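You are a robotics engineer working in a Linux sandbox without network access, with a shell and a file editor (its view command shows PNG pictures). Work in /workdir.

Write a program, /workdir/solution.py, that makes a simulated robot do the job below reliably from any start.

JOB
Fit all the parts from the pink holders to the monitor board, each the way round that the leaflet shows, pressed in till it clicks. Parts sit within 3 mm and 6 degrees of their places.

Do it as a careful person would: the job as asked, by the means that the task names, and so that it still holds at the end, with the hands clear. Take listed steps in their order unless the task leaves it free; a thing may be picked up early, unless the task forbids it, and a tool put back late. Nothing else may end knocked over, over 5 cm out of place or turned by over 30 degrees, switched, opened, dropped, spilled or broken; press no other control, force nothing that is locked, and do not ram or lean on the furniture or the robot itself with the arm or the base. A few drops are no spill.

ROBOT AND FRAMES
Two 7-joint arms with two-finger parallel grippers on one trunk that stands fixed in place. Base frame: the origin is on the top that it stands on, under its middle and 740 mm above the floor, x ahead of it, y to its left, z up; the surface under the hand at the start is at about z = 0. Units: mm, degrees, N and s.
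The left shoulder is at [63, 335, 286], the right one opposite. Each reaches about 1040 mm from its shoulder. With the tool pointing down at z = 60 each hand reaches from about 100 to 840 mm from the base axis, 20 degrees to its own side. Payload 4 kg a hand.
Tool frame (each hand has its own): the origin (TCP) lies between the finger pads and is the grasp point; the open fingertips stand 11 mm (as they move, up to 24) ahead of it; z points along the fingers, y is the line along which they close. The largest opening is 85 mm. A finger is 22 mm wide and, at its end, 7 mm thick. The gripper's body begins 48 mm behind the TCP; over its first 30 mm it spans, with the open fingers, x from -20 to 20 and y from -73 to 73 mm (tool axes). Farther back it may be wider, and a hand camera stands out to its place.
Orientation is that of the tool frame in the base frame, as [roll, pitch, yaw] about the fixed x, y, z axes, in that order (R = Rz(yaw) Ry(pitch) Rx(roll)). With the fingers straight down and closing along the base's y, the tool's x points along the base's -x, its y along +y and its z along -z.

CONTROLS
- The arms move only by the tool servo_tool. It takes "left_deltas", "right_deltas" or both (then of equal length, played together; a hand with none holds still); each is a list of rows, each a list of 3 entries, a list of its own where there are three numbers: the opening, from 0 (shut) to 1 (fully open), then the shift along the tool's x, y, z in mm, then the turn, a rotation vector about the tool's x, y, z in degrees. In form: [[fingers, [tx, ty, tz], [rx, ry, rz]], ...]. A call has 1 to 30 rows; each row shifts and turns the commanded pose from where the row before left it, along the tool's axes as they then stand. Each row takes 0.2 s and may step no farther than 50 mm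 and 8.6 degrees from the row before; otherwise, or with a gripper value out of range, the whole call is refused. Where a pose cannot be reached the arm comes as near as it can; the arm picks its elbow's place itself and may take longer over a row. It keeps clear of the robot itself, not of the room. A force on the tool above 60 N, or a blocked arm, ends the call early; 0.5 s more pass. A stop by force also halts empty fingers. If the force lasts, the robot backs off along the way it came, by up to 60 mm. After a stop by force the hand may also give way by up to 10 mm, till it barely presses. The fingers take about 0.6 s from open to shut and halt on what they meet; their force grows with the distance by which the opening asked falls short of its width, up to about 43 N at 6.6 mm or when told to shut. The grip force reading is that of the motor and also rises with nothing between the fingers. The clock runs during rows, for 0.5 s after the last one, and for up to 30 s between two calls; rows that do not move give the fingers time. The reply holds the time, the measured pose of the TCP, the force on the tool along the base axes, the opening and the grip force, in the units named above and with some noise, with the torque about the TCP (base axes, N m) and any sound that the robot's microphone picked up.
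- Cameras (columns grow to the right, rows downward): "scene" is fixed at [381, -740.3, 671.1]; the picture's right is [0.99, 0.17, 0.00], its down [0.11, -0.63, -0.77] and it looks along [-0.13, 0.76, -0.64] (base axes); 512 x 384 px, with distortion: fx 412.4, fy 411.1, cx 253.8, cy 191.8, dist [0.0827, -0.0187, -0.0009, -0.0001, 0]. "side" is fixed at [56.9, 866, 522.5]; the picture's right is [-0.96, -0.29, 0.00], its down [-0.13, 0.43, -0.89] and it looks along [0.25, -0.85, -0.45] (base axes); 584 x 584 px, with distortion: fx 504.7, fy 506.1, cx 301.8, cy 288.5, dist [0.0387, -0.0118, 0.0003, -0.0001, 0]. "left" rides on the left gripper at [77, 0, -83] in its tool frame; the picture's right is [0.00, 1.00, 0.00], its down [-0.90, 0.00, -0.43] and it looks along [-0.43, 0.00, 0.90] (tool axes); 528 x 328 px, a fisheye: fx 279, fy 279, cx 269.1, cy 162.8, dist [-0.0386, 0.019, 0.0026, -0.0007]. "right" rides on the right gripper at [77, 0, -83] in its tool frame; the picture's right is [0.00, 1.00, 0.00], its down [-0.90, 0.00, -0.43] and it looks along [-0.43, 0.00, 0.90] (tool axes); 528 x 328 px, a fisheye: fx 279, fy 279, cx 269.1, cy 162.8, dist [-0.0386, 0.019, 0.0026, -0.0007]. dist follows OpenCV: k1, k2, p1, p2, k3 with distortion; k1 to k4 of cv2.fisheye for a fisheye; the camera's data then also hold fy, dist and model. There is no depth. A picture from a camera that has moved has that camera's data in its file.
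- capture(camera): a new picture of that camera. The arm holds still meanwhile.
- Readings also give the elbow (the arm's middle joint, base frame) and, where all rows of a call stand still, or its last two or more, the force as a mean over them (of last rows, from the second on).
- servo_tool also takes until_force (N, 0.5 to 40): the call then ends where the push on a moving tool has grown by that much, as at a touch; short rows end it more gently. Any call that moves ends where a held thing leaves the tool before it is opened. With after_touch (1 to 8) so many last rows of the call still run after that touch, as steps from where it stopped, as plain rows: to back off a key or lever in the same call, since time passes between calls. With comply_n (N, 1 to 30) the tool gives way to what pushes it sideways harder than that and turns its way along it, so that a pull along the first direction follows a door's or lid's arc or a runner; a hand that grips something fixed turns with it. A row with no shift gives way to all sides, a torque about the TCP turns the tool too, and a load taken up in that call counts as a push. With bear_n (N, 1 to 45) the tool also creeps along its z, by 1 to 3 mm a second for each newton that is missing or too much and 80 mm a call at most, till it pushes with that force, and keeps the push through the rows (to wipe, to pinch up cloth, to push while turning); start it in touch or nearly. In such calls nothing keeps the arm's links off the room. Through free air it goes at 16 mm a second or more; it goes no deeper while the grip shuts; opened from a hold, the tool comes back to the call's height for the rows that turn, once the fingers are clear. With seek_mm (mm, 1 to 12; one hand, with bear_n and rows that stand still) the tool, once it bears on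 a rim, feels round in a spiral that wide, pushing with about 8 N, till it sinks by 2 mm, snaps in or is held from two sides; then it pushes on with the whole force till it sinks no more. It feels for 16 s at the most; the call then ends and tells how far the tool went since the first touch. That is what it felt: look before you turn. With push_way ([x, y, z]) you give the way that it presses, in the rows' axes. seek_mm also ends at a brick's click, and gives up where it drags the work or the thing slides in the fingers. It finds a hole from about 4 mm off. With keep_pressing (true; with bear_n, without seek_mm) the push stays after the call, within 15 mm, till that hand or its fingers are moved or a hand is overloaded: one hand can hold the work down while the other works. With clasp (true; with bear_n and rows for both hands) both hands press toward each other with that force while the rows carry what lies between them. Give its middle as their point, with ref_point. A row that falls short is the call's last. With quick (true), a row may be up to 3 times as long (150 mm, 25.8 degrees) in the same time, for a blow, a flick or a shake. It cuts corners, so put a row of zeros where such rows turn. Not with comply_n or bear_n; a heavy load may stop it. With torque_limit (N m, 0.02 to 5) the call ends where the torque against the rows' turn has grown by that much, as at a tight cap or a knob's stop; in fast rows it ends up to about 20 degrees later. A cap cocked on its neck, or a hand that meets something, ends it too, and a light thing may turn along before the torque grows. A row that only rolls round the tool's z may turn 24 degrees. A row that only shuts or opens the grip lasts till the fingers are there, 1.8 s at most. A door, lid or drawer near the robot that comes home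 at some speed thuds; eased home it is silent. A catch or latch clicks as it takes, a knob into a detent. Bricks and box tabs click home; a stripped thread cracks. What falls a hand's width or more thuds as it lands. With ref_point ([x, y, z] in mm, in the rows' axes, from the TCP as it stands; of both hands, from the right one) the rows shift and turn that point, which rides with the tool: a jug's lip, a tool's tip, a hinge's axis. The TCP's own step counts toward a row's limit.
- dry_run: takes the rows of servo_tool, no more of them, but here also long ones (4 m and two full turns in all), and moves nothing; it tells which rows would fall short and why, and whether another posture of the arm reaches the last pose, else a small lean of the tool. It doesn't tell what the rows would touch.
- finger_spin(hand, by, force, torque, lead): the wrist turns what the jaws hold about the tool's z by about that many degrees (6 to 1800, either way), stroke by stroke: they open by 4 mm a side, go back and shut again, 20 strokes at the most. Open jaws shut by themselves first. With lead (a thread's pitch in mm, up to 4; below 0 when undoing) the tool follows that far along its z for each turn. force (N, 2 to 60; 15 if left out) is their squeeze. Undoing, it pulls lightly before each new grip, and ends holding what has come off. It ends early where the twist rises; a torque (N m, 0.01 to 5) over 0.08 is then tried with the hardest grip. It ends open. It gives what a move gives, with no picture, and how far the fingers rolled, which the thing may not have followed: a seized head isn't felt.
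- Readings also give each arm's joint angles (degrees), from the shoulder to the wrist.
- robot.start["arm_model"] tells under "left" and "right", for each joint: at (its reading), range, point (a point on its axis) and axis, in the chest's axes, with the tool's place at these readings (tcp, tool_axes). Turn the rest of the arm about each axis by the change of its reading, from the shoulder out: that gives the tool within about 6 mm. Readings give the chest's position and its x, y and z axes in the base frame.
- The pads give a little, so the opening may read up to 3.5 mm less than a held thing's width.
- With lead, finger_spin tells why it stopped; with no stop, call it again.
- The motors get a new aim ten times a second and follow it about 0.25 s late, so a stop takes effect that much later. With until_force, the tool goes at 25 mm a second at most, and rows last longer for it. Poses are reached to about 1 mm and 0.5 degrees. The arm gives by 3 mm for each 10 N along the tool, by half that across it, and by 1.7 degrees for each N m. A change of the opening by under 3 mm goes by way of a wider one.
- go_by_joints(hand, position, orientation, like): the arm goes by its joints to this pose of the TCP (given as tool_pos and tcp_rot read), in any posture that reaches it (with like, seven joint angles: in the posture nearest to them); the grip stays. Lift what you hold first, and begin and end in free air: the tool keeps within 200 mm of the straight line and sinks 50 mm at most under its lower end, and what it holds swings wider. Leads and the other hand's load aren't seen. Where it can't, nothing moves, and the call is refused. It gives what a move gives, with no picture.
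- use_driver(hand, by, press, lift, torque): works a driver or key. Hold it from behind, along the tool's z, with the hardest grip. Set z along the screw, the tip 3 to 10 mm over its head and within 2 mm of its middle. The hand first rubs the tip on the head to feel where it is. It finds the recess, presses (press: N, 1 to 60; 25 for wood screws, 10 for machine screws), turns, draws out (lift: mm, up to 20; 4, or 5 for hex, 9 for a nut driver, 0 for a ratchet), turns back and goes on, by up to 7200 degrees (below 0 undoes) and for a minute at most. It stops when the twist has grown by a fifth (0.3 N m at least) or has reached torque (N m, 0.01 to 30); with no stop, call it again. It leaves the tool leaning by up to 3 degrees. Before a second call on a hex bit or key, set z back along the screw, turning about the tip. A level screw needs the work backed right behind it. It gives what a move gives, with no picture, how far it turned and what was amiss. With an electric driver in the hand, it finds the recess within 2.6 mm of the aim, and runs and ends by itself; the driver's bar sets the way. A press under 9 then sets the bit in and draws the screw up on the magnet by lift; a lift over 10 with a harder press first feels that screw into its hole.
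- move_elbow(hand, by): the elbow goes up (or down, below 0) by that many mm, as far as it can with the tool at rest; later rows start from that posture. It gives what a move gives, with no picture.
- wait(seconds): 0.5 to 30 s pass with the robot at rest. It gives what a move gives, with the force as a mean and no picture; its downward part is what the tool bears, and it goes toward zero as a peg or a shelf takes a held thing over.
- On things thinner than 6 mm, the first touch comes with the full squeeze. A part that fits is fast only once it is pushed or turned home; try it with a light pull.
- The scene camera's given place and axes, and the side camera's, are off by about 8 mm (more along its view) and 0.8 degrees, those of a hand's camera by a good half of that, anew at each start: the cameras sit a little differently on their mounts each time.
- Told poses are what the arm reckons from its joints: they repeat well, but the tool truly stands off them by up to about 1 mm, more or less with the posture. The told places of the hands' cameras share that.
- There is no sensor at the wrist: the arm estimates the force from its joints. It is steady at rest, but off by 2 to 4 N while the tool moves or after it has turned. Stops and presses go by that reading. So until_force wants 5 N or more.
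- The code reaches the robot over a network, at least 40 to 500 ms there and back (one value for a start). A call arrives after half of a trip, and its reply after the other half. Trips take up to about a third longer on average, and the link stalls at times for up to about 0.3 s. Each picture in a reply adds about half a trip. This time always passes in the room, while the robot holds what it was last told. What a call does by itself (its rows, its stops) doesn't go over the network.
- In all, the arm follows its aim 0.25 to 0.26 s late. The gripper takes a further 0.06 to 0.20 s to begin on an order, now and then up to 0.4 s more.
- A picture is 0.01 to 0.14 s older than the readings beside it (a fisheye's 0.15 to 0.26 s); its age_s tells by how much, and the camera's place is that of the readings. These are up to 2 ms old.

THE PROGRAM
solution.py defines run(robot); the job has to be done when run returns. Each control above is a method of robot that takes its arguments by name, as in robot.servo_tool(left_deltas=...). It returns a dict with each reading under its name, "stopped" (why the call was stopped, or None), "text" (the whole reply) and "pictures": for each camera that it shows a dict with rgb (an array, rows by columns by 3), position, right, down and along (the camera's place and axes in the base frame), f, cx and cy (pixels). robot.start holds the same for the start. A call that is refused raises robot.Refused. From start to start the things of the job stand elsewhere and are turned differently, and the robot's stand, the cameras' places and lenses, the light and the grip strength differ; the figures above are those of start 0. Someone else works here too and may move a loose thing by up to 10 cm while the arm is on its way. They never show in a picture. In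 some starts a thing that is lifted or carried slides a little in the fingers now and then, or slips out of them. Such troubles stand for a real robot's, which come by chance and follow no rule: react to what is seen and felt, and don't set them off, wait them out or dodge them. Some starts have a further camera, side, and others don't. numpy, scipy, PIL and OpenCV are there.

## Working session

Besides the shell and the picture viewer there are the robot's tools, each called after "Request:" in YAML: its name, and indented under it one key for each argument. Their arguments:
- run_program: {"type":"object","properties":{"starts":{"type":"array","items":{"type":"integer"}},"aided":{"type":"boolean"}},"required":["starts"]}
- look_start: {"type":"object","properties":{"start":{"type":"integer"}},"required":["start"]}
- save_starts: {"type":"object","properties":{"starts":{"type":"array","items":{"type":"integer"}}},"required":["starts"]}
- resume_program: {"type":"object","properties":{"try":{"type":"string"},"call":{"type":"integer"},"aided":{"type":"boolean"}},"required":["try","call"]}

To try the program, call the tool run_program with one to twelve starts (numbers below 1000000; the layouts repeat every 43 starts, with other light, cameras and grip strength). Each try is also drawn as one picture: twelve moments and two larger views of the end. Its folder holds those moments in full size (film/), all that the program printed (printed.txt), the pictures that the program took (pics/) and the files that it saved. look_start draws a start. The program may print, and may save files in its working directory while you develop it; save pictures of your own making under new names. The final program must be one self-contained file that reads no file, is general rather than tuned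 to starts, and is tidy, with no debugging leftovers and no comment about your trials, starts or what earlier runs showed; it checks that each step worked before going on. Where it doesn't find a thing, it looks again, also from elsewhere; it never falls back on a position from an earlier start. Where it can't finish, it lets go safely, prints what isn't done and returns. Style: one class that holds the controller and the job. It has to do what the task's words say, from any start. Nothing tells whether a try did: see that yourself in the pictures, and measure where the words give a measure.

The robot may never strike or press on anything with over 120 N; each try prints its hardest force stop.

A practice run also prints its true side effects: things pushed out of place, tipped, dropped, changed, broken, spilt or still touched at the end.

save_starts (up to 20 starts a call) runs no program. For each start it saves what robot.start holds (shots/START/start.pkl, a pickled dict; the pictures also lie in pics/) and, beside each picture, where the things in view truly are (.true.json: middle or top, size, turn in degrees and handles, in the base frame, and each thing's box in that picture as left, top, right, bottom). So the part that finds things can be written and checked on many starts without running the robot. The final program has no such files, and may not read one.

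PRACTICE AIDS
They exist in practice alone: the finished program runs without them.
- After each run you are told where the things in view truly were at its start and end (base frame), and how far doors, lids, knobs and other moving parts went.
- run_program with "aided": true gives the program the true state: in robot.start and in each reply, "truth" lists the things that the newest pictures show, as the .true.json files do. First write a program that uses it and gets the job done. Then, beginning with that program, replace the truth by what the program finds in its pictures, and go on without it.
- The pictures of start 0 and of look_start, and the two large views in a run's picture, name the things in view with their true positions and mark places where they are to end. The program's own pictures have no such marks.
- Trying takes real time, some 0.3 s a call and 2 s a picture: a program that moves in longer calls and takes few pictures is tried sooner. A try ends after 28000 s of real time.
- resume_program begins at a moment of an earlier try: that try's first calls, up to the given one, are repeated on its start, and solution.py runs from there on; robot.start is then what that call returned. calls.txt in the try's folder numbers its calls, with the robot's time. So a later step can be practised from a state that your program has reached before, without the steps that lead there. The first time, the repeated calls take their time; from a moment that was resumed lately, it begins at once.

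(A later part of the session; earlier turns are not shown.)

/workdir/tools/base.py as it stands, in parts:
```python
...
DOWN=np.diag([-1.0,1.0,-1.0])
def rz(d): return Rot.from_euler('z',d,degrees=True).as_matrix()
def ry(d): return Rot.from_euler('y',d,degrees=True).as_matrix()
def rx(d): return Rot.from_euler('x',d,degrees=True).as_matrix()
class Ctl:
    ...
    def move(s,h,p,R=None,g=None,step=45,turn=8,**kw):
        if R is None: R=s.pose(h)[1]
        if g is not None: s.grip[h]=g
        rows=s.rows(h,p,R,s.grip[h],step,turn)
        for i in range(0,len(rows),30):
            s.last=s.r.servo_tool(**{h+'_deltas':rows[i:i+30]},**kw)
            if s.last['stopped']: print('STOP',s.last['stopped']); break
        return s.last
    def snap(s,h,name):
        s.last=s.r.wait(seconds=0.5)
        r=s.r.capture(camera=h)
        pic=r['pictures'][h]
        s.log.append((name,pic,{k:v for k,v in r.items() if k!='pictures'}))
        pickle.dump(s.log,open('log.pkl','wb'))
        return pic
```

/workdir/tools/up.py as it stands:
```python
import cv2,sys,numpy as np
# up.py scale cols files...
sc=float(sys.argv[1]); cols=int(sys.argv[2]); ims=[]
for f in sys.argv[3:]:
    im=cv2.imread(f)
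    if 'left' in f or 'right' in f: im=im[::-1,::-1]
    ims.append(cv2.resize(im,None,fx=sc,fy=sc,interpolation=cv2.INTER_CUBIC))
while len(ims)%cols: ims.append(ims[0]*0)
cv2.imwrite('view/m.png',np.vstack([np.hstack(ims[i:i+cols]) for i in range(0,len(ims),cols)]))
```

```bash
cd /workdir; python3 - <<'E'
import pickle,numpy as np,cv2
for s in range(0,45,3):
    d=pickle.load(open(f'shots/{s}/start.pkl','rb'))
    for c in ('left','right'):
        p=d['pictures'][c]
        print(s,c,p['rgb'].shape,p['f'],p['fy'],p['cx'],p['cy'],p['dist'],p['rgb'].mean((0,1)).round(), d[c+'_tool_pos'], d[c+'_tcp_rot'], list(d['pictures']) if c=='left' else '')
E
python3 tools/up.py 1.2 3 shots/{1,2,3,4,5,6,7,9,10,11,12,13}/pics/000_right.png
```

```text
0 left (328, 528, 3) 279.0 279.0 269.1 162.8 [-0.0386  0.019   0.0026 -0.0007] [78. 78. 75.] [485.6, 396.4, 320.8] [180.0, 0.0, -179.9] ['scene', 'right', 'left', 'side']
0 right (328, 528, 3) 279.0 279.0 269.1 162.8 [-0.0386  0.019   0.0026 -0.0007] [113. 111. 110.] [364.1, -97.9, 343.9] [-180.0, 0.1, -179.8] 
3 left (328, 528, 3) 279.0 279.0 269.1 162.8 [-0.0386  0.019   0.0026 -0.0007] [97. 97. 94.] [501.2, 536.5, 239.4] [180.0, 0.0, -179.9] ['scene', 'right', 'left', 'side']
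3 right (328, 528, 3) 279.0 279.0 269.1 162.8 [-0.0386  0.019   0.0026 -0.0007] [112. 114. 113.] [376.3, -12.7, 315.3] [180.0, 0.0, -180.0] 
6 left (328, 528, 3) 279.0 279.0 269.1 162.8 [-0.0386  0.019   0.0026 -0.0007] [100. 100.  99.] [416.4, 349.1, 286.7] [180.0, 0.0, -180.0] ['scene', 'right', 'left', 'side']
6 right (328, 528, 3) 279.0 279.0 269.1 162.8 [-0.0386  0.019   0.0026 -0.0007] [104. 107. 110.] [452.7, -80.0, 323.6] [-180.0, 0.0, -179.9] 
9 left (328, 528, 3) 279.0 279.0 269.1 162.8 [-0.0386  0.019   0.0026 -0.0007] [110. 110. 105.] [511.0, 483.1, 259.1] [180.0, 0.0, 180.0] ['scene', 'right', 'left', 'side']
9 right (328, 528, 3) 279.0 279.0 269.1 162.8 [-0.0386  0.019   0.0026 -0.0007] [89. 93. 95.] [375.8, 21.2, 272.4] [179.9, 0.0, 180.0] 
12 left (328, 528, 3) 279.0 279.0 269.1 162.8 [-0.0386  0.019   0.0026 -0.0007] [103. 105. 105.] [450.2, 94.4, 283.1] [180.0, 0.1, -180.0] ['scene', 'right', 'left', 'side']
12 right (328, 528, 3) 279.0 279.0 269.1 162.8 [-0.0386  0.019   0.0026 -0.0007] [122. 129. 131.] [471.5, -269.6, 266.5] [-180.0, 0.0, -180.0] 
15 left (328, 528, 3) 279.0 279.0 269.1 162.8 [-0.0386  0.019   0.0026 -0.0007] [84. 87. 92.] [392.7, 488.9, 342.8] [-180.0, 0.0, 180.0] ['scene', 'right', 'left', 'side']
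15 right (328, 528, 3) 279.0 279.0 269.1 162.8 [-0.0386  0.019   0.0026 -0.0007] [83. 86. 89.] [376.6, 10.9, 328.7] [179.9, 0.1, -179.9] 
18 left (328, 528, 3) 279.0 279.0 269.1 162.8 [-0.0386  0.019   0.0026 -0.0007] [97. 98. 92.] [566.0, 485.4, 247.1] [180.0, 0.0, -180.0] ['scene', 'right', 'left', 'side']
18 right (328, 528, 3) 279.0 279.0 269.1 162.8 [-0.0386  0.019   0.0026 -0.0007] [97. 93. 87.] [375.6, -26.8, 294.7] [-180.0, 0.0, -179.9] 
21 left (328, 528, 3) 279.0 279.0 269.1 162.8 [-0.0386  0.019   0.0026 -0.0007] [107. 110. 113.] [405.3, 217.4, 315.0] [-180.0, 0.0, -179.9] ['scene', 'right', 'left', 'side']
21 right (328, 528, 3) 279.0 279.0 269.1 162.8 [-0.0386  0.019   0.0026 -0.0007] [120. 121. 124.] [449.5, -96.2, 269.0] [180.0, 0.0, -179.9] 
24 left (328, 528, 3) 279.0 279.0 269.1 162.8 [-0.0386  0.019   0.0026 -0.0007] [117. 116. 112.] [432.6, 438.8, 291.0] [-180.0, 0.0, 180.0] ['scene', 'right', 'left', 'side']
24 right (328, 528, 3) 279.0 279.0 269.1 162.8 [-0.0386  0.019   0.0026 -0.0007] [114. 119. 119.] [375.2, 27.8, 275.6] [179.9, 0.0, 180.0] 
27 left (328, 528, 3) 279.0 279.0 269.1 162.8 [-0.0386  0.019   0.0026 -0.0007] [101. 102. 100.] [433.3, 436.1, 322.1] [180.0, 0.0, 180.0] ['scene', 'right', 'left', 'side']
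27 right (328, 528, 3) 279.0 279.0 269.1 162.8 [-0.0386  0.019   0.0026 -0.0007] [108. 110. 110.] [451.4, -86.5, 315.8] [-180.0, 0.0, 180.0] 
30 left (328, 528, 3) 279.0 279.0 269.1 162.8 [-0.0386  0.019   0.0026 -0.0007] [90. 91. 89.] [472.8, 613.8, 283.9] [-180.0, 0.0, -179.9] ['scene', 'right', 'left', 'side']
30 right (328, 528, 3) 279.0 279.0 269.1 162.8 [-0.0386  0.019   0.0026 -0.0007] [106. 112. 114.] [372.2, 52.4, 320.2] [180.0, 0.1, -179.9] 
33 left (328, 528, 3) 279.0 279.0 269.1 162.8 [-0.0386  0.019   0.0026 -0.0007] [101. 103.  98.] [475.3, 264.0, 251.5] [180.0, 0.0, 180.0] ['scene', 'right', 'left', 'side']
33 right (328, 528, 3) 279.0 279.0 269.1 162.8 [-0.0386  0.019   0.0026 -0.0007] [119. 120. 116.] [436.8, -144.0, 266.2] [-180.0, 0.0, 180.0] 
36 left (328, 528, 3) 279.0 279.0 269.1 162.8 [-0.0386  0.019   0.0026 -0.0007] [104. 104. 101.] [419.7, 345.2, 339.6] [179.9, 0.0, -180.0] ['scene', 'right', 'left', 'side']
36 right (328, 528, 3) 279.0 279.0 269.1 162.8 [-0.0386  0.019   0.0026 -0.0007] [116. 124. 134.] [456.2, -55.9, 270.9] [180.0, 0.0, 180.0] 
39 left (328, 528, 3) 279.0 279.0 269.1 162.8 [-0.0386  0.019   0.0026 -0.0007] [90. 95. 95.] [512.7, 360.9, 294.1] [180.0, 0.0, -180.0] ['scene', 'right', 'left', 'side']
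39 right (328, 528, 3) 279.0 279.0 269.1 162.8 [-0.0386  0.019   0.0026 -0.0007] [112. 118. 118.] [437.2, -142.8, 307.5] [179.8, -0.3, 179.9] 
42 left (328, 528, 3) 279.0 279.0 269.1 162.8 [-0.0386  0.019   0.0026 -0.0007] [93. 95. 94.] [533.9, 391.2, 248.8] [-180.0, 0.0, 180.0] ['scene', 'right', 'left', 'side']
42 right (328, 528, 3) 279.0 279.0 269.1 162.8 [-0.0386  0.019   0.0026 -0.0007] [101. 104. 104.] [375.1, -24.0, 261.8] [-180.0, 0.0, -179.9] 
```

View /workdir/view/m.png

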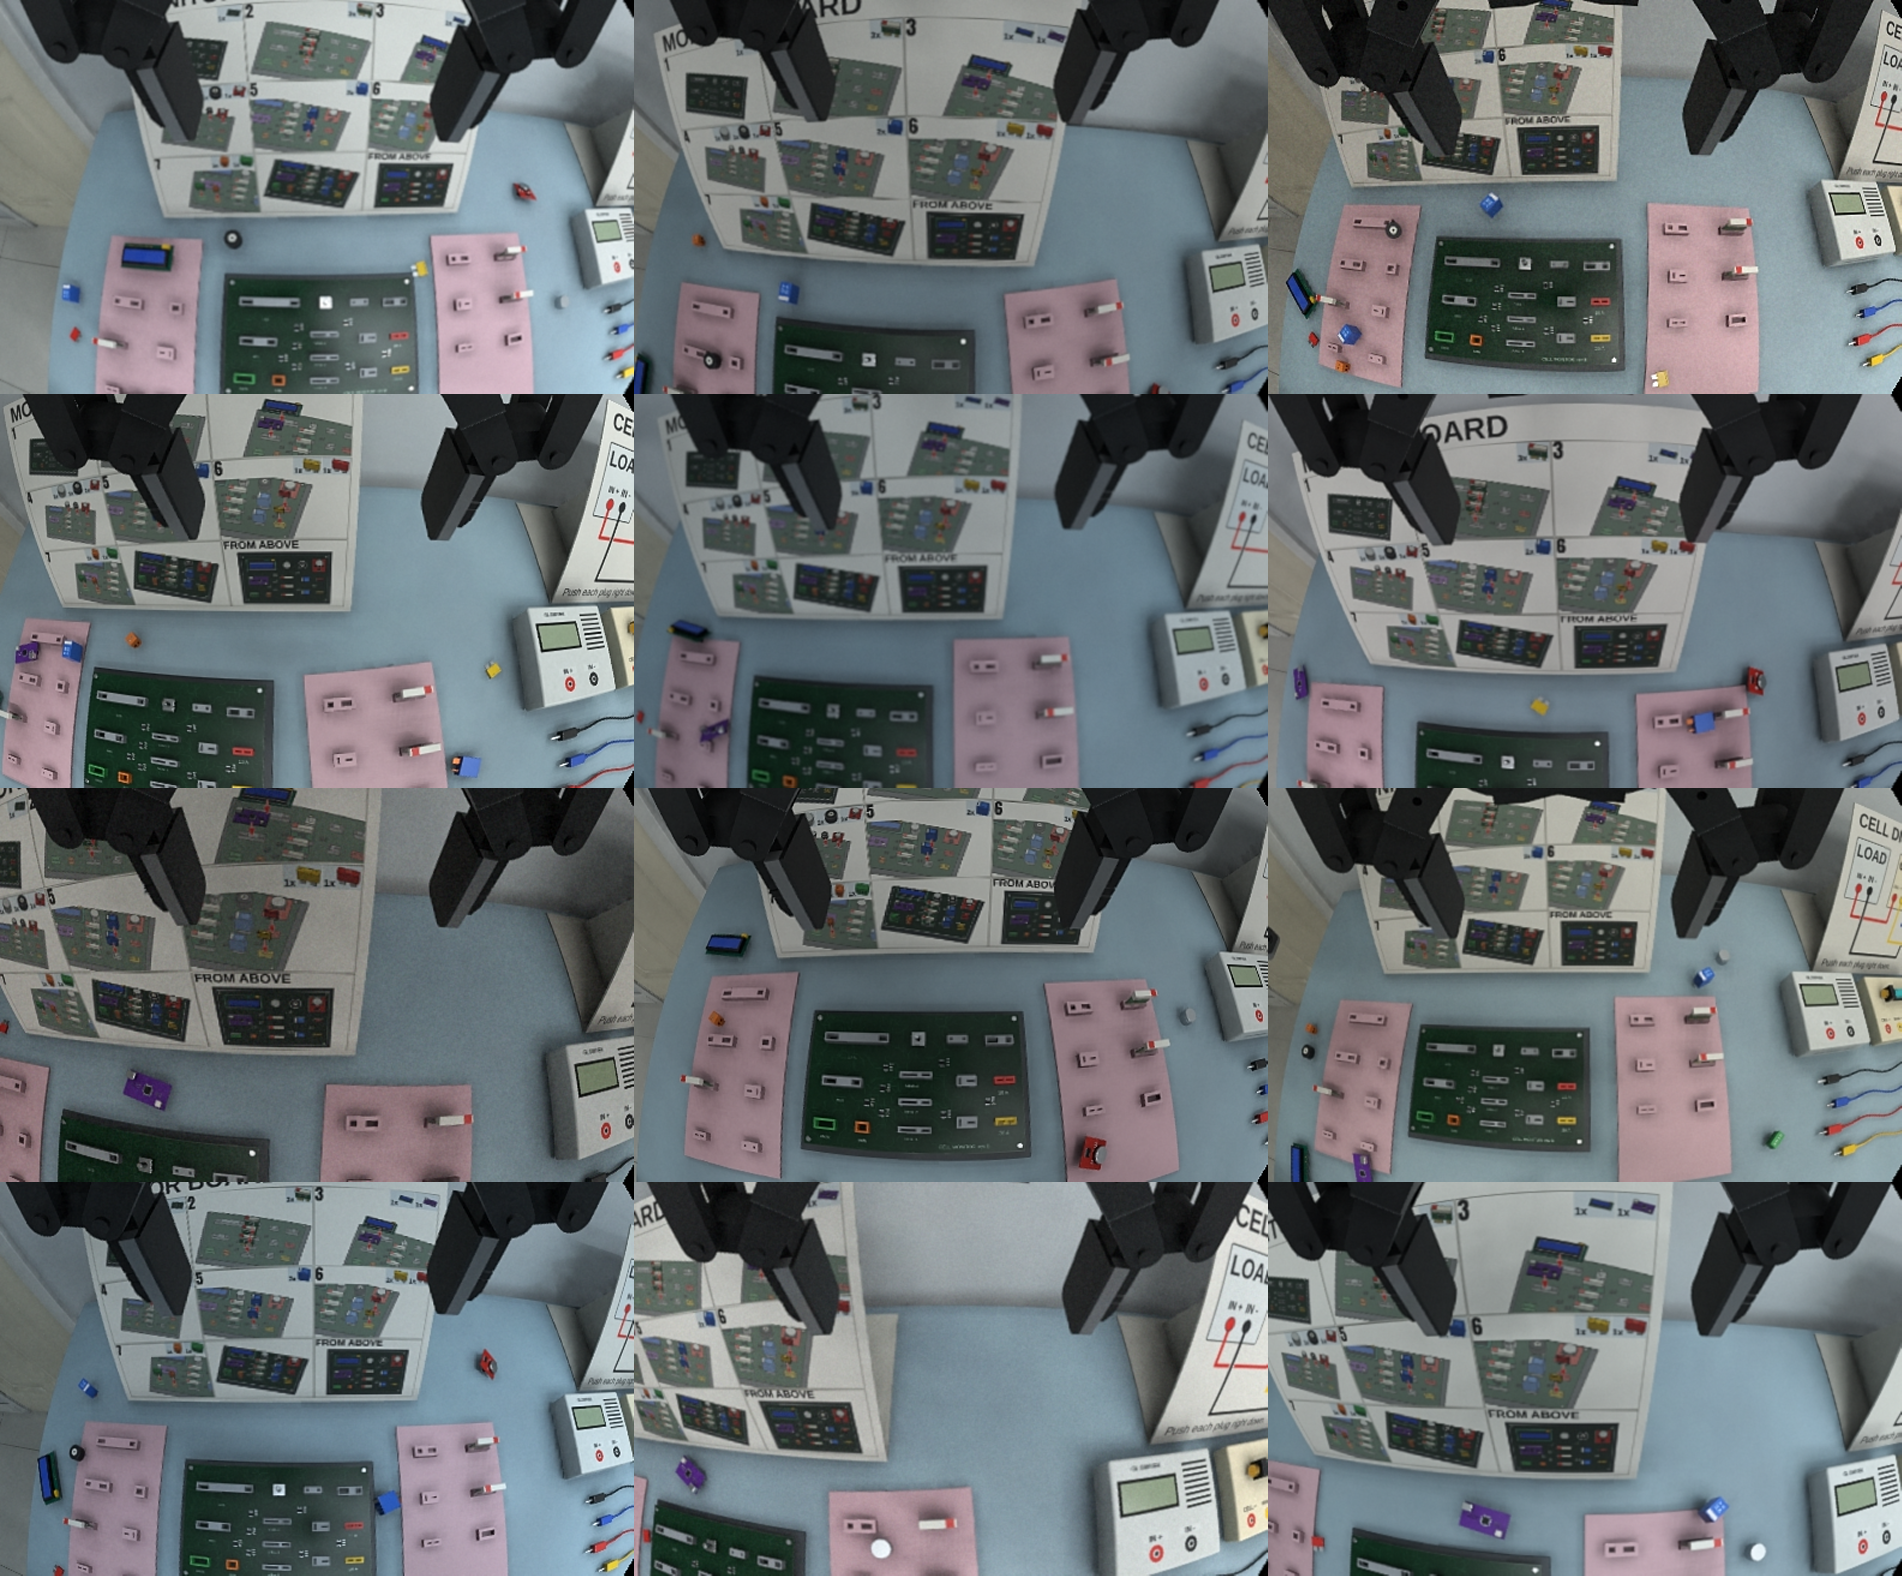

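```bash
cd /workdir; cat tools/base.py > solution.py; cat >> solution.py <<'E'
CAM=np.array([77,0,-83.]); AX=np.array([-0.43,0,0.903])
def lookat(c,h,target,dist,yaw,pitch,roll=0):
    R=rz(yaw)@rx(roll)@ry(-pitch)@DOWN
    p=np.array(target)-R@(CAM+AX*dist)
    r=c.move(h,p,R)
    print(h,p.round(), r[h+'_tool_pos'],r[h+'_tcp_rot'],r[h+'_joint angles'])
def run(robot):
    c=Ctl(robot)
    B=np.array([305,5,15.])
    c.move('left',[300,450,300],DOWN)
    r=robot.dry_run(right_deltas=[[1,[300,300,250],[0,0,0]]]); print(r)
    r=robot.dry_run(right_deltas=[[1,[0,0,0],[0,0,-120]]]); print({k:v for k,v in r.items()})
    r=robot.dry_run(right_deltas=[[1,[0,0,10],[0,0,0]]]); print({k:v for k,v in r.items()})
    for h,sg in (('right',-1),('left',1)):
        c.move(h,[305,5,250],DOWN)
        for yaw in (0,60,120,180):
            for (off,d,pitch) in (((0,0,0),230,-20),((20,60,0),170,5),((-20,-60,0),170,-20)):
                lookat(c,h,B+off,d,sg*yaw,pitch); c.snap(h,'board')
        for yaw in (120,60,0): lookat(c,h,B,300,sg*yaw,0)
        for y in (-227,237):
            if y*sg<0: continue
            for x in (240,305,370):
                lookat(c,h,[x,y,5],190,0,-15); c.snap(h,'holder')
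            for x in (240,370):
                lookat(c,h,[x,y,5],190,sg*90,0); c.snap(h,'holder')
        c.move(h,[300,450*sg,300],DOWN)
    # gripper views
    c.move('right',[380,-150,250],DOWN)
    R=rx(-70)@rz(0)@DOWN
    for g in (1,0.4,0):
      for yaw in (0,-90):
        c.move('right',[380,-100,230],rz(yaw)@DOWN,g)
        for z in (260,360):
            Rl=rx(-64.5)@rz(-90)@DOWN
            Rl=np.array([[0,1,0],[-0.43,0,-0.903],[-0.903,0,0.43]])
            Rl=np.array([[0,0,0],[0,0,0],[0,0,0.]])
            zt=np.array([0,-0.903,0.43]); xt=np.array([0,0.43,0.903]); yt=np.cross(zt,xt)
            Rl=np.array([xt,yt,zt]).T
            Rl=rx(25.5*2)@Rl
            zt=np.array([0,-0.903,-0.43]); xt=np.array([0,0.43,-0.903]); 
            xt=np.array([0,-0.43,0.903]); yt=np.cross(zt,xt); Rl=np.array([xt,yt,zt]).T
            zt=np.array([0,-1.,0]); xt=np.array([0,0,1.]); yt=np.cross(zt,xt); Rl=rx(-15)@np.array([xt,yt,zt]).T
            p=np.array([380,160,z+20])-Rl@CAM
            r=c.move('left',p,Rl); print(p,r['left_tool_pos'],r['left_tcp_rot'],r['left_joint angles'])
            c.snap('left','gripper')
E
```

```text
(no output)
```

Request:
run_program:
  starts: [11]
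  aided: true

```text
start 11: the program ran to its end; ended at 161 s after 159 calls; force stops 0; side effects: none; picture: runs/006_start11/film.png
truly, at the start (base frame, mm): cell sensing card middle [275.0, 277.0, 26.0], turned -90.0 degrees; cell sensing card middle [395.0, -267.0, 26.0], turned 90.0 degrees; cell sensing card middle [333.0, -267.0, 26.0], turned -90.0 degrees; purple controller module middle [18.0, 173.0, 9.0], turned 20.0 degrees; display module middle [332.0, 367.0, 10.0], turned -156.0 degrees; red clock module middle [525.0, -315.0, 8.0], turned 151.0 degrees; round black buzzer middle [377.0, 305.0, 16.0], turned 145.0 degrees; silver knob middle [159.0, 116.0, 9.0], turned 37.0 degrees; blue relay middle [481.0, 310.0, 17.0], turned 58.0 degrees; blue relay middle [333.0, -135.0, 10.0], turned -159.0 degrees; red blade fuse middle [189.0, 336.0, 2.0], turned -22.0 degrees; yellow blade fuse middle [121.0, -223.0, 2.0], turned 170.0 degrees; green terminal plug middle [149.0, -4.0, 12.0], turned -98.0 degrees; orange terminal plug middle [186.0, 31.0, 12.0], turned -60.0 degrees; monitor board leaflet middle [565.0, 24.0, 133.0], turned -90.0 degrees; monitor main board middle [305.0, 5.0, 19.0], turned -90.0 degrees
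truly, at the end (base frame, mm): cell sensing card middle [275.0, 277.0, 26.0], turned -90.0 degrees; cell sensing card middle [395.0, -267.0, 26.0], turned 90.0 degrees; cell sensing card middle [333.0, -267.0, 26.0], turned -90.0 degrees; purple controller module middle [18.0, 173.0, 9.0], turned 20.0 degrees; display module middle [332.0, 367.0, 10.0], turned -156.0 degrees; red clock module middle [525.0, -315.0, 8.0], turned 151.0 degrees; round black buzzer middle [377.0, 305.0, 16.0], turned 145.0 degrees; silver knob middle [159.0, 116.0, 9.0], turned 37.0 degrees; blue relay middle [481.0, 310.0, 17.0], turned 58.0 degrees; blue relay middle [333.0, -135.0, 10.0], turned -159.0 degrees; red blade fuse middle [189.0, 336.0, 2.0], turned -22.0 degrees; yellow blade fuse middle [121.0, -223.0, 2.0], turned 170.0 degrees; green terminal plug middle [149.0, -4.0, 12.0], turned -98.0 degrees; orange terminal plug middle [186.0, 31.0, 12.0], turned -60.0 degrees; monitor main board middle [305.0, 5.0, 19.0], turned -90.0 degrees; monitor board leaflet middle [565.0, 24.0, 133.0], turned -90.0 degrees
 -80.4, 117.3, -175.2]
left [331. -40. 203.] [309.7, -33.5, 85.9] [-178.7, -19.3, -170.8] [-97.9, -81.7, -81.1, 94.9, -80.5, 117.4, -175.2]
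left [279. -40. 203.] [309.2, -32.4, 86.9] [-178.9, -19.0, -170.4] [-97.6, -81.7, -80.8, 95.2, -80.3, 117.3, -175.5]
left [253.   5. 203.] [264.4, -2.7, 179.3] [-179.3, -3.8, -178.0] [-79.3, -67.1, -72.8, 105.4, -63.2, 103.0, -171.7]
left [258. 237.  92.] [259.3, 237.3, 91.3] [179.8, -15.1, 180.0] [-111.3, -63.3, -84.9, 130.8, -53.0, 84.1, -121.8]
left [323. 237.  92.] [322.3, 237.3, 92.3] [179.9, -15.0, 180.0] [-117.6, -65.2, -88.4, 120.1, -55.0, 87.6, -125.6]
left [388. 237.  92.] [389.2, 236.6, 91.9] [179.9, -15.0, 180.0] [-124.0, -67.4, -91.5, 108.1, -57.3, 91.4, -130.4]
left [240. 232.  94.] [243.8, 234.6, 94.0] [179.7, -0.4, -92.9] [-117.6, -92.2, -42.9, 144.8, -49.4, 117.3, -175.5]
left [370. 232.  94.] [247.4, 235.6, 94.2] [179.5, -0.6, -93.0] [-118.2, -92.2, -43.5, 144.2, -50.0, 117.6, -175.4]
[380.          59.89908995 227.10569212] [380.1, 59.5, 226.5] [1.0, -75.1, 89.0] [-6.3, 66.4, -1.2, 125.4, -81.5, 102.3, -168.4]
[380.          59.89908995 327.10569212] [379.3, 60.9, 306.5] [-2.1, -75.0, 91.9] [6.3, 53.6, 15.7, 130.1, -84.9, 117.4, -175.6]
[380.          59.89908995 227.10569212] [379.5, 59.6, 226.4] [0.9, -74.7, 89.1] [-5.1, 66.7, 0.1, 125.5, -81.7, 103.9, -167.7]
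[380.          59.89908995 327.10569212] [378.7, 60.3, 306.5] [-0.6, -75.0, 90.9] [6.3, 53.6, 15.6, 130.8, -85.2, 117.2, -175.5]
[380.          59.89908995 227.10569212] [380.6, 59.4, 226.8] [-0.5, -74.7, 90.5] [-5.1, 66.6, 0.1, 125.2, -81.7, 104.0, -167.7]
[380.          59.89908995 327.10569212] [379.8, 60.0, 303.5] [-0.6, -74.8, 90.4] [6.2, 54.3, 15.3, 130.0, -85.0, 117.3, -175.4]
[380.          59.89908995 227.10569212] [379.7, 60.0, 227.0] [1.1, -74.8, 89.1] [-5.3, 66.5, 0.1, 125.6, -81.7, 103.8, -167.8]
[380.          59.89908995 327.10569212] [379.5, 60.2, 303.3] [-0.3, -75.0, 90.2] [6.2, 54.1, 15.4, 130.1, -85.0, 117.1, -175.6]
[380.          59.89908995 227.10569212] [379.5, 59.9, 226.5] [-0.1, -74.6, 90.2] [-5.2, 66.7, 0.1, 125.5, -81.6, 104.0, -167.4]
[380.          59.89908995 327.10569212] [379.6, 59.9, 305.5] [-0.3, -74.9, 90.3] [6.3, 53.8, 15.5, 130.2, -85.2, 117.3, -175.8]
[380.          59.89908995 227.10569212] [379.6, 60.0, 226.9] [-0.2, -74.6, 90.2] [-5.1, 66.7, 0.2, 125.5, -81.6, 104.1, -167.5]
[380.          59.89908995 327.10569212] [379.9, 60.3, 303.6] [-0.2, -74.9, 90.2] [6.3, 54.2, 15.6, 130.1, -85.1, 117.4, -175.5]
```

```bash
cd /workdir; head -c 2500 runs/006_start11/printed.txt; echo; sed -n 4,40p runs/006_start11/printed.txt | cut -c1-130; python3 tools/up.py 0.9 4 $(ls runs/006_start11/pics/*left.png | tail -12)
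```

```text
{'stopped': None, 'text': 'right hand would fall short: row 1 (row 1: the arm would meet the other arm; short by 68.0 mm and 0.0 degrees; no clear posture reaches the last pose from here)', 'right hand would fall short': 'row 1 (row 1: the arm would meet the other arm; short by 68.0 mm and 0.0 degrees; no clear posture reaches the last pose from here)', 'truth': [{'name': 'cell sensing card', 'centre': [275.0, 277.0, 26.0], 'size': [34.0, 8.0, 37.0], 'yaw': -90.0, 'tilt': 0, 'foot_top_z': [7.0, 44.0]}, {'name': 'cell sensing card', 'centre': [395.0, -267.0, 26.0], 'size': [34.0, 8.0, 37.0], 'yaw': 90.0, 'tilt': 0, 'foot_top_z': [7.0, 44.0]}, {'name': 'cell sensing card', 'centre': [333.0, -267.0, 26.0], 'size': [34.0, 8.0, 37.0], 'yaw': -90.0, 'tilt': 0, 'foot_top_z': [7.0, 44.0]}, {'name': 'purple controller module', 'centre': [18.0, 173.0, 9.0], 'size': [52.0, 28.0, 18.0], 'yaw': 20.0, 'tilt': 0, 'foot_top_z': [0.0, 18.0]}, {'name': 'display module', 'centre': [332.0, 367.0, 10.0], 'size': [80.0, 36.0, 19.0], 'yaw': -156.0, 'tilt': 0, 'foot_top_z': [0.0, 19.0]}, {'name': 'red clock module', 'centre': [525.0, -315.0, 8.0], 'size': [34.0, 38.0, 17.0], 'yaw': 151.0, 'tilt': 29, 'foot_top_z': [-8.0, 25.0]}, {'name': 'round black buzzer', 'centre': [377.0, 305.0, 16.0], 'size': [23.0, 23.0, 21.0], 'yaw': 145.0, 'tilt': 0, 'foot_top_z': [5.0, 26.0]}, {'name': 'silver knob', 'centre': [159.0, 116.0, 9.0], 'size': [20.0, 20.0, 17.0], 'yaw': 37.0, 'tilt': 0, 'foot_top_z': [0.0, 17.0]}, {'name': 'blue relay', 'centre': [481.0, 310.0, 17.0], 'size': [23.0, 16.0, 33.0], 'yaw': 58.0, 'tilt': 0, 'foot_top_z': [0.0, 33.0]}, {'name': 'blue relay', 'centre': [333.0, -135.0, 10.0], 'size': [23.0, 16.0, 33.0], 'yaw': -159.0, 'tilt': 74, 'foot_top_z': [-2.0, 22.0]}, {'name':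 'red blade fuse', 'centre': [189.0, 336.0, 2.0], 'size': [19.0, 5.0, 19.0], 'yaw': -22.0, 'tilt': 88, 'foot_top_z': [-1.0, 5.0]}, {'name': 'yellow blade fuse', 'centre': [121.0, -223.0, 2.0], 'size': [19.0, 5.0, 19.0], 'yaw': 170.0, 'tilt': 88, 'foot_top_z': [-1.0, 5.0]}, {'name': 'green terminal plug', 'centre': [149.0, -4.0, 12.0], 'size': [23.0, 12.0, 23.0], 'yaw': -98.0, 'tilt': 0, 'foot_top_z': [0.0, 23.0]}, {'name': 'orange terminal plug', 'centre': [186.0, 31.0, 12.0], 'size': [13.0, 12.0, 23.0], 'yaw': -60.0, 'tilt': 0, 'foot_top_z': [0.0, 23.0]}, {'name': 'monitor board leaflet', 'centre': [565.0, 24.0, 133.0], 'size': [420.0, 193.0, 265.0], 'yaw': -90.0, 'tilt': 0, 'foot_top_z': [0.0, 265.0]},
right [327.   5. 140.] [327.0, 5.4, 139.5] [179.8, -20.2, 179.9] [34.5, 37.7, -11.5, 90.5, -7.8, 67.0, 139.3]
right [323.  65.  86.] [323.0, 64.9, 85.6] [-179.8, 4.9, -179.9] [58.1, 36.3, -1.3, 101.1, 7.9, 40.6, 115.0]
right [313. -55.  80.] [311.6, -54.7, 79.9] [179.6, -19.8, -179.6] [28.1, 38.7, -13.9, 104.2, -5.2, 53.2, 143.9]
right [316. -14. 140.] [316.0, -14.4, 140.0] [-179.8, -20.0, 119.7] [32.0, 24.9, -5.0, 114.2, -27.1, 42.1, 103.7]
right [324.  67.  86.] [324.8, 67.6, 85.7] [179.7, 5.0, 119.8] [67.8, 39.1, 13.5, 95.8, -5.2, 48.1, 66.3]
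right [299. -79.  80.] [298.6, -78.9, 80.3] [-179.9, -19.8, 120.0] [18.7, 29.3, -13.1, 126.2, -29.4, 28.3, 116.2]
right [294. -14. 140.] [293.3, -15.1, 139.0] [-179.9, -20.1, 59.7] [69.3, 15.8, 22.5, 131.6, -36.2, 17.0, 44.4]
right [326.  67.  86.] [326.7, 67.9, 86.7] [179.9, 4.9, 60.1] [75.9, 43.3, 32.4, 92.7, -25.0, 56.6, 25.2]
right [271. -79.  80.] [271.5, -79.0, 80.2] [-179.9, -19.7, 59.9] [21.8, 24.8, -29.5, 144.5, -51.9, -9.5, 65.8]
right [283.   5. 140.] [281.5, 4.9, 140.1] [-179.8, -20.1, 0.0] [57.8, 23.1, -17.0, 119.1, -137.9, -40.4, 73.9]
right [327.  65.  86.] [328.3, 64.6, 85.1] [-179.9, 5.1, -0.2] [32.9, 44.3, -33.1, 93.9, -156.9, -52.0, 106.2]
right [257. -55.  80.] [256.3, -55.6, 80.3] [180.0, -19.9, 0.0] [73.2, 25.3, 2.2, 134.4, -126.2, -22.4, 58.1]
right [331.  50. 203.] [330.7, 50.4, 202.5] [-179.8, -0.1, 60.0] [19.6, 40.1, -59.9, 90.2, -144.0, -70.8, 154.2]
right [279.  50. 203.] [279.0, 49.8, 202.4] [-179.9, -0.2, 120.1] [22.6, 77.5, -115.4, 95.8, -106.3, -113.1, 175.5]
right [253.   5. 203.] [276.8, 47.6, 202.1] [179.9, 0.2, 122.3] [24.4, 80.3, -119.1, 96.4, -104.3, -117.5, 175.5]
right [ 258. -227.   92.] [275.3, 41.9, 198.9] [-180.0, -0.2, 123.3] [23.6, 80.8, -119.4, 97.9, -104.7, -117.1, 175.7]
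right [ 323. -227.   92.] [274.7, 38.1, 198.1] [-180.0, -0.2, 123.3] [23.2, 80.8, -119.5, 98.7, -105.1, -116.9, 175.3]
right [ 388. -227.   92.] [274.5, 36.1, 196.4] [180.0, -0.2, 123.8] [23.0, 80.9, -119.5, 99.2, -105.1, -116.8, 175.6]
right [ 240. -222.   94.] [240.8, -221.9, 93.4] [-180.0, 0.0, 90.1] [-14.9, 79.2, -114.4, 144.2, -116.1, -94.9, 137.4]
right [ 370. -222.   94.] [370.4, -222.5, 94.0] [-179.6, 0.0, 90.1] [-24.4, 87.3, -111.2, 123.9, -104.9, -105.8, 167.9]
left [327.   5. 140.] [326.5, 4.8, 138.1] [179.8, -19.9, -179.8] [-101.4, -64.5, -94.9, 90.8, -60.8, 104.8, -169.8]
left [323.  65.  86.] [323.3, 65.0, 86.0] [-179.7, 4.8, -179.9] [-84.7, -68.4, -84.6, 120.0, -70.9, 79.5, -155.1]
left [313. -55.  80.] [312.1, -54.9, 79.6] [180.0, -19.7, 180.0] [-97.7, -75.7, -92.0, 87.1, -74.0, 108.5, -175.4]
left [316.  24. 140.] [312.3, -47.2, 83.9] [-179.8, -20.0, -175.4] [-98.2, -81.7, -82.5, 89.6, -80.3, 117.4, -175.3]
left [324.  63.  86.] [312.5, -43.2, 84.4] [-179.7, -19.3, -174.4] [-97.9, -81.6, -82.1, 91.0, -80.1, 117.0, -175.2]
left [299. -31.  80.] [311.8, -42.9, 84.4] [-179.7, -19.3, -173.9] [-97.8, -81.6, -82.1, 91.3, -80.1, 117.0, -175.4]
left [294.  24. 140.] [311.3, -40.5, 85.7] [-179.7, -19.3, -173.0] [-97.8, -81.5, -81.9, 92.0, -80.0, 117.0, -175.7]
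left [326.  63.  86.] [311.2, -38.1, 85.3] [-179.4, -19.1, -172.6] [-97.7, -81.4, -81.8, 92.9, -80.0, 116.8, -175.4]
left [271. -31.  80.] [310.0, -37.4, 86.6] [-179.4, -19.1, -172.1] [-97.6, -81.3, -81.7, 93.2, -79.9, 116.8, -175.6]
left [283.   5. 140.] [309.3, -36.6, 86.2] [-179.5, -19.1, -171.6] [-97.5, -81.3, -81.7, 93.6, -79.9, 116.8, -175.8]
left [327.  65.  86.] [309.5, -35.4, 86.2] [-179.5, -19.2, -171.6] [-97.7, -81.9, -80.9, 93.8, -80.2, 117.6, -175.4]
left [257. -55.  80.] [308.9, -34.2, 86.0] [-179.0, -18.9, -171.2] [-97.4, -81.8, -80.8, 94.8, -80.4, 117.3, -175.2]
left [331. -40. 203.] [309.7, -33.5, 85.9] [-178.7, -19.3, -170.8] [-97.9, -81.7, -81.1, 94.9, -80.5, 117.4, -175.2]
left [279. -40. 203.] [309.2, -32.4, 86.9] [-178.9, -19.0, -170.4] [-97.6, -81.7, -80.8, 95.2, -80.3, 117.3, -175.5]
left [253.   5. 203.] [264.4, -2.7, 179.3] [-179.3, -3.8, -178.0] [-79.3, -67.1, -72.8, 105.4, -63.2, 103.0, -171.7]
left [258. 237.  92.] [259.3, 237.3, 91.3] [179.8, -15.1, 180.0] [-111.3, -63.3, -84.9, 130.8, -53.0, 84.1, -121.8]
left [323. 237.  92.] [322.3, 237.3, 92.3] [179.9, -15.0, 180.0] [-117.6, -65.2, -88.4, 120.1, -55.0, 87.6, -125.6]
```

View /workdir/view/m.png

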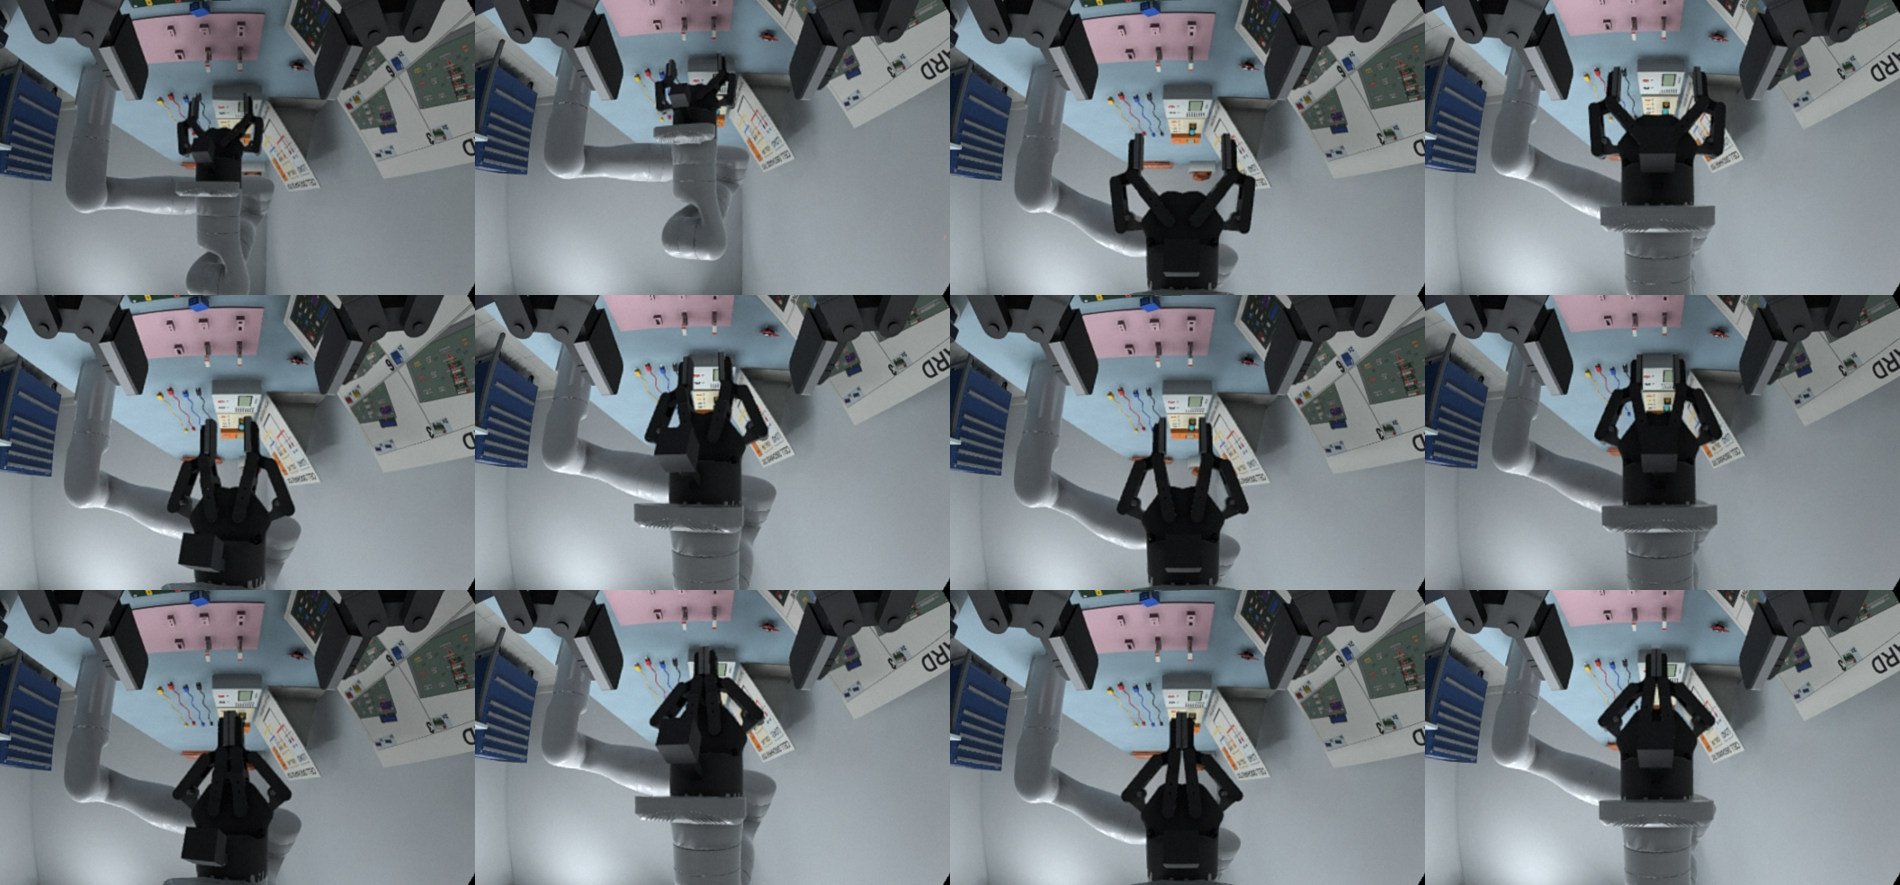

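```bash
cd /workdir; cat > tools/geo.py <<'E'
import numpy as np, cv2, pickle
from scipy.spatial.transform import Rotation as Rot
from scipy.optimize import least_squares
def campose(pic,cal=None):
    R=np.array([pic['right'],pic['down'],pic['along']]).T
    u,_,vt=np.linalg.svd(R); R=u@vt
    p=np.array(pic['position'],float)
    if cal is not None:
        p=p+R@cal[:3]; R=R@Rot.from_rotvec(cal[3:6]).as_matrix()
    return R,p
def proj(pic,X,cal=None,Rp=None):
    R,p=Rp or campose(pic,cal)
    c=(X-p)@R
    r=np.hypot(c[...,0],c[...,1])+1e-12; th=np.arctan2(r,c[...,2]); k=pic['dist']; t2=th*th
    d=th*(1+t2*(k[0]+t2*(k[1]+t2*(k[2]+t2*k[3]))))/r
    return np.stack([pic['f']*d*c[...,0]+pic['cx'],pic['fy']*d*c[...,1]+pic['cy']],-1)
def ortho(pic,o,ax,ay,w,h,res,cal=None):
    u,v=np.meshgrid(np.arange(int(w/res))*res-w/2,np.arange(int(h/res))*res-h/2)
    X=np.array(o)+u[...,None]*np.array(ax)+v[...,None]*np.array(ay)
    uv=proj(pic,X,cal).astype(np.float32)
    return cv2.remap(pic['rgb'],uv[...,0],uv[...,1],cv2.INTER_CUBIC)
E
python3 - <<'E'
import sys; sys.path.insert(0,'tools')
from geo import *
L=pickle.load(open('runs/006_start11/log.pkl','rb'))
print([(i,n) for i,(n,p,r) in enumerate(L)])
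# hand-eye by feature tracks on the right-hand board views
V=[L[i][1] for i in range(12)]
res=0.4
sift=cv2.SIFT_create(contrastThreshold=0.01)
O=[ortho(p,[305,5,16],[0,-1,0],[-1,0,0],260,180,res) for p in V]
cv2.imwrite('view/m.png',np.vstack([np.hstack(O[i:i+3]) for i in (0,3,6,9)])[:,:,::-1])
E
```

```text
[(0, 'board'), (1, 'board'), (2, 'board'), (3, 'board'), (4, 'board'), (5, 'board'), (6, 'board'), (7, 'board'), (8, 'board'), (9, 'board'), (10, 'board'), (11, 'board'), (12, 'holder'), (13, 'holder'), (14, 'holder'), (15, 'holder'), (16, 'holder'), (17, 'board'), (18, 'board'), (19, 'board'), (20, 'board'), (21, 'board'), (22, 'board'), (23, 'board'), (24, 'board'), (25, 'board'), (26, 'board'), (27, 'board'), (28, 'board'), (29, 'holder'), (30, 'holder'), (31, 'holder'), (32, 'holder'), (33, 'holder'), (34, 'gripper'), (35, 'gripper'), (36, 'gripper'), (37, 'gripper'), (38, 'gripper'), (39, 'gripper'), (40, 'gripper'), (41, 'gripper'), (42, 'gripper'), (43, 'gripper'), (44, 'gripper'), (45, 'gripper')]
```

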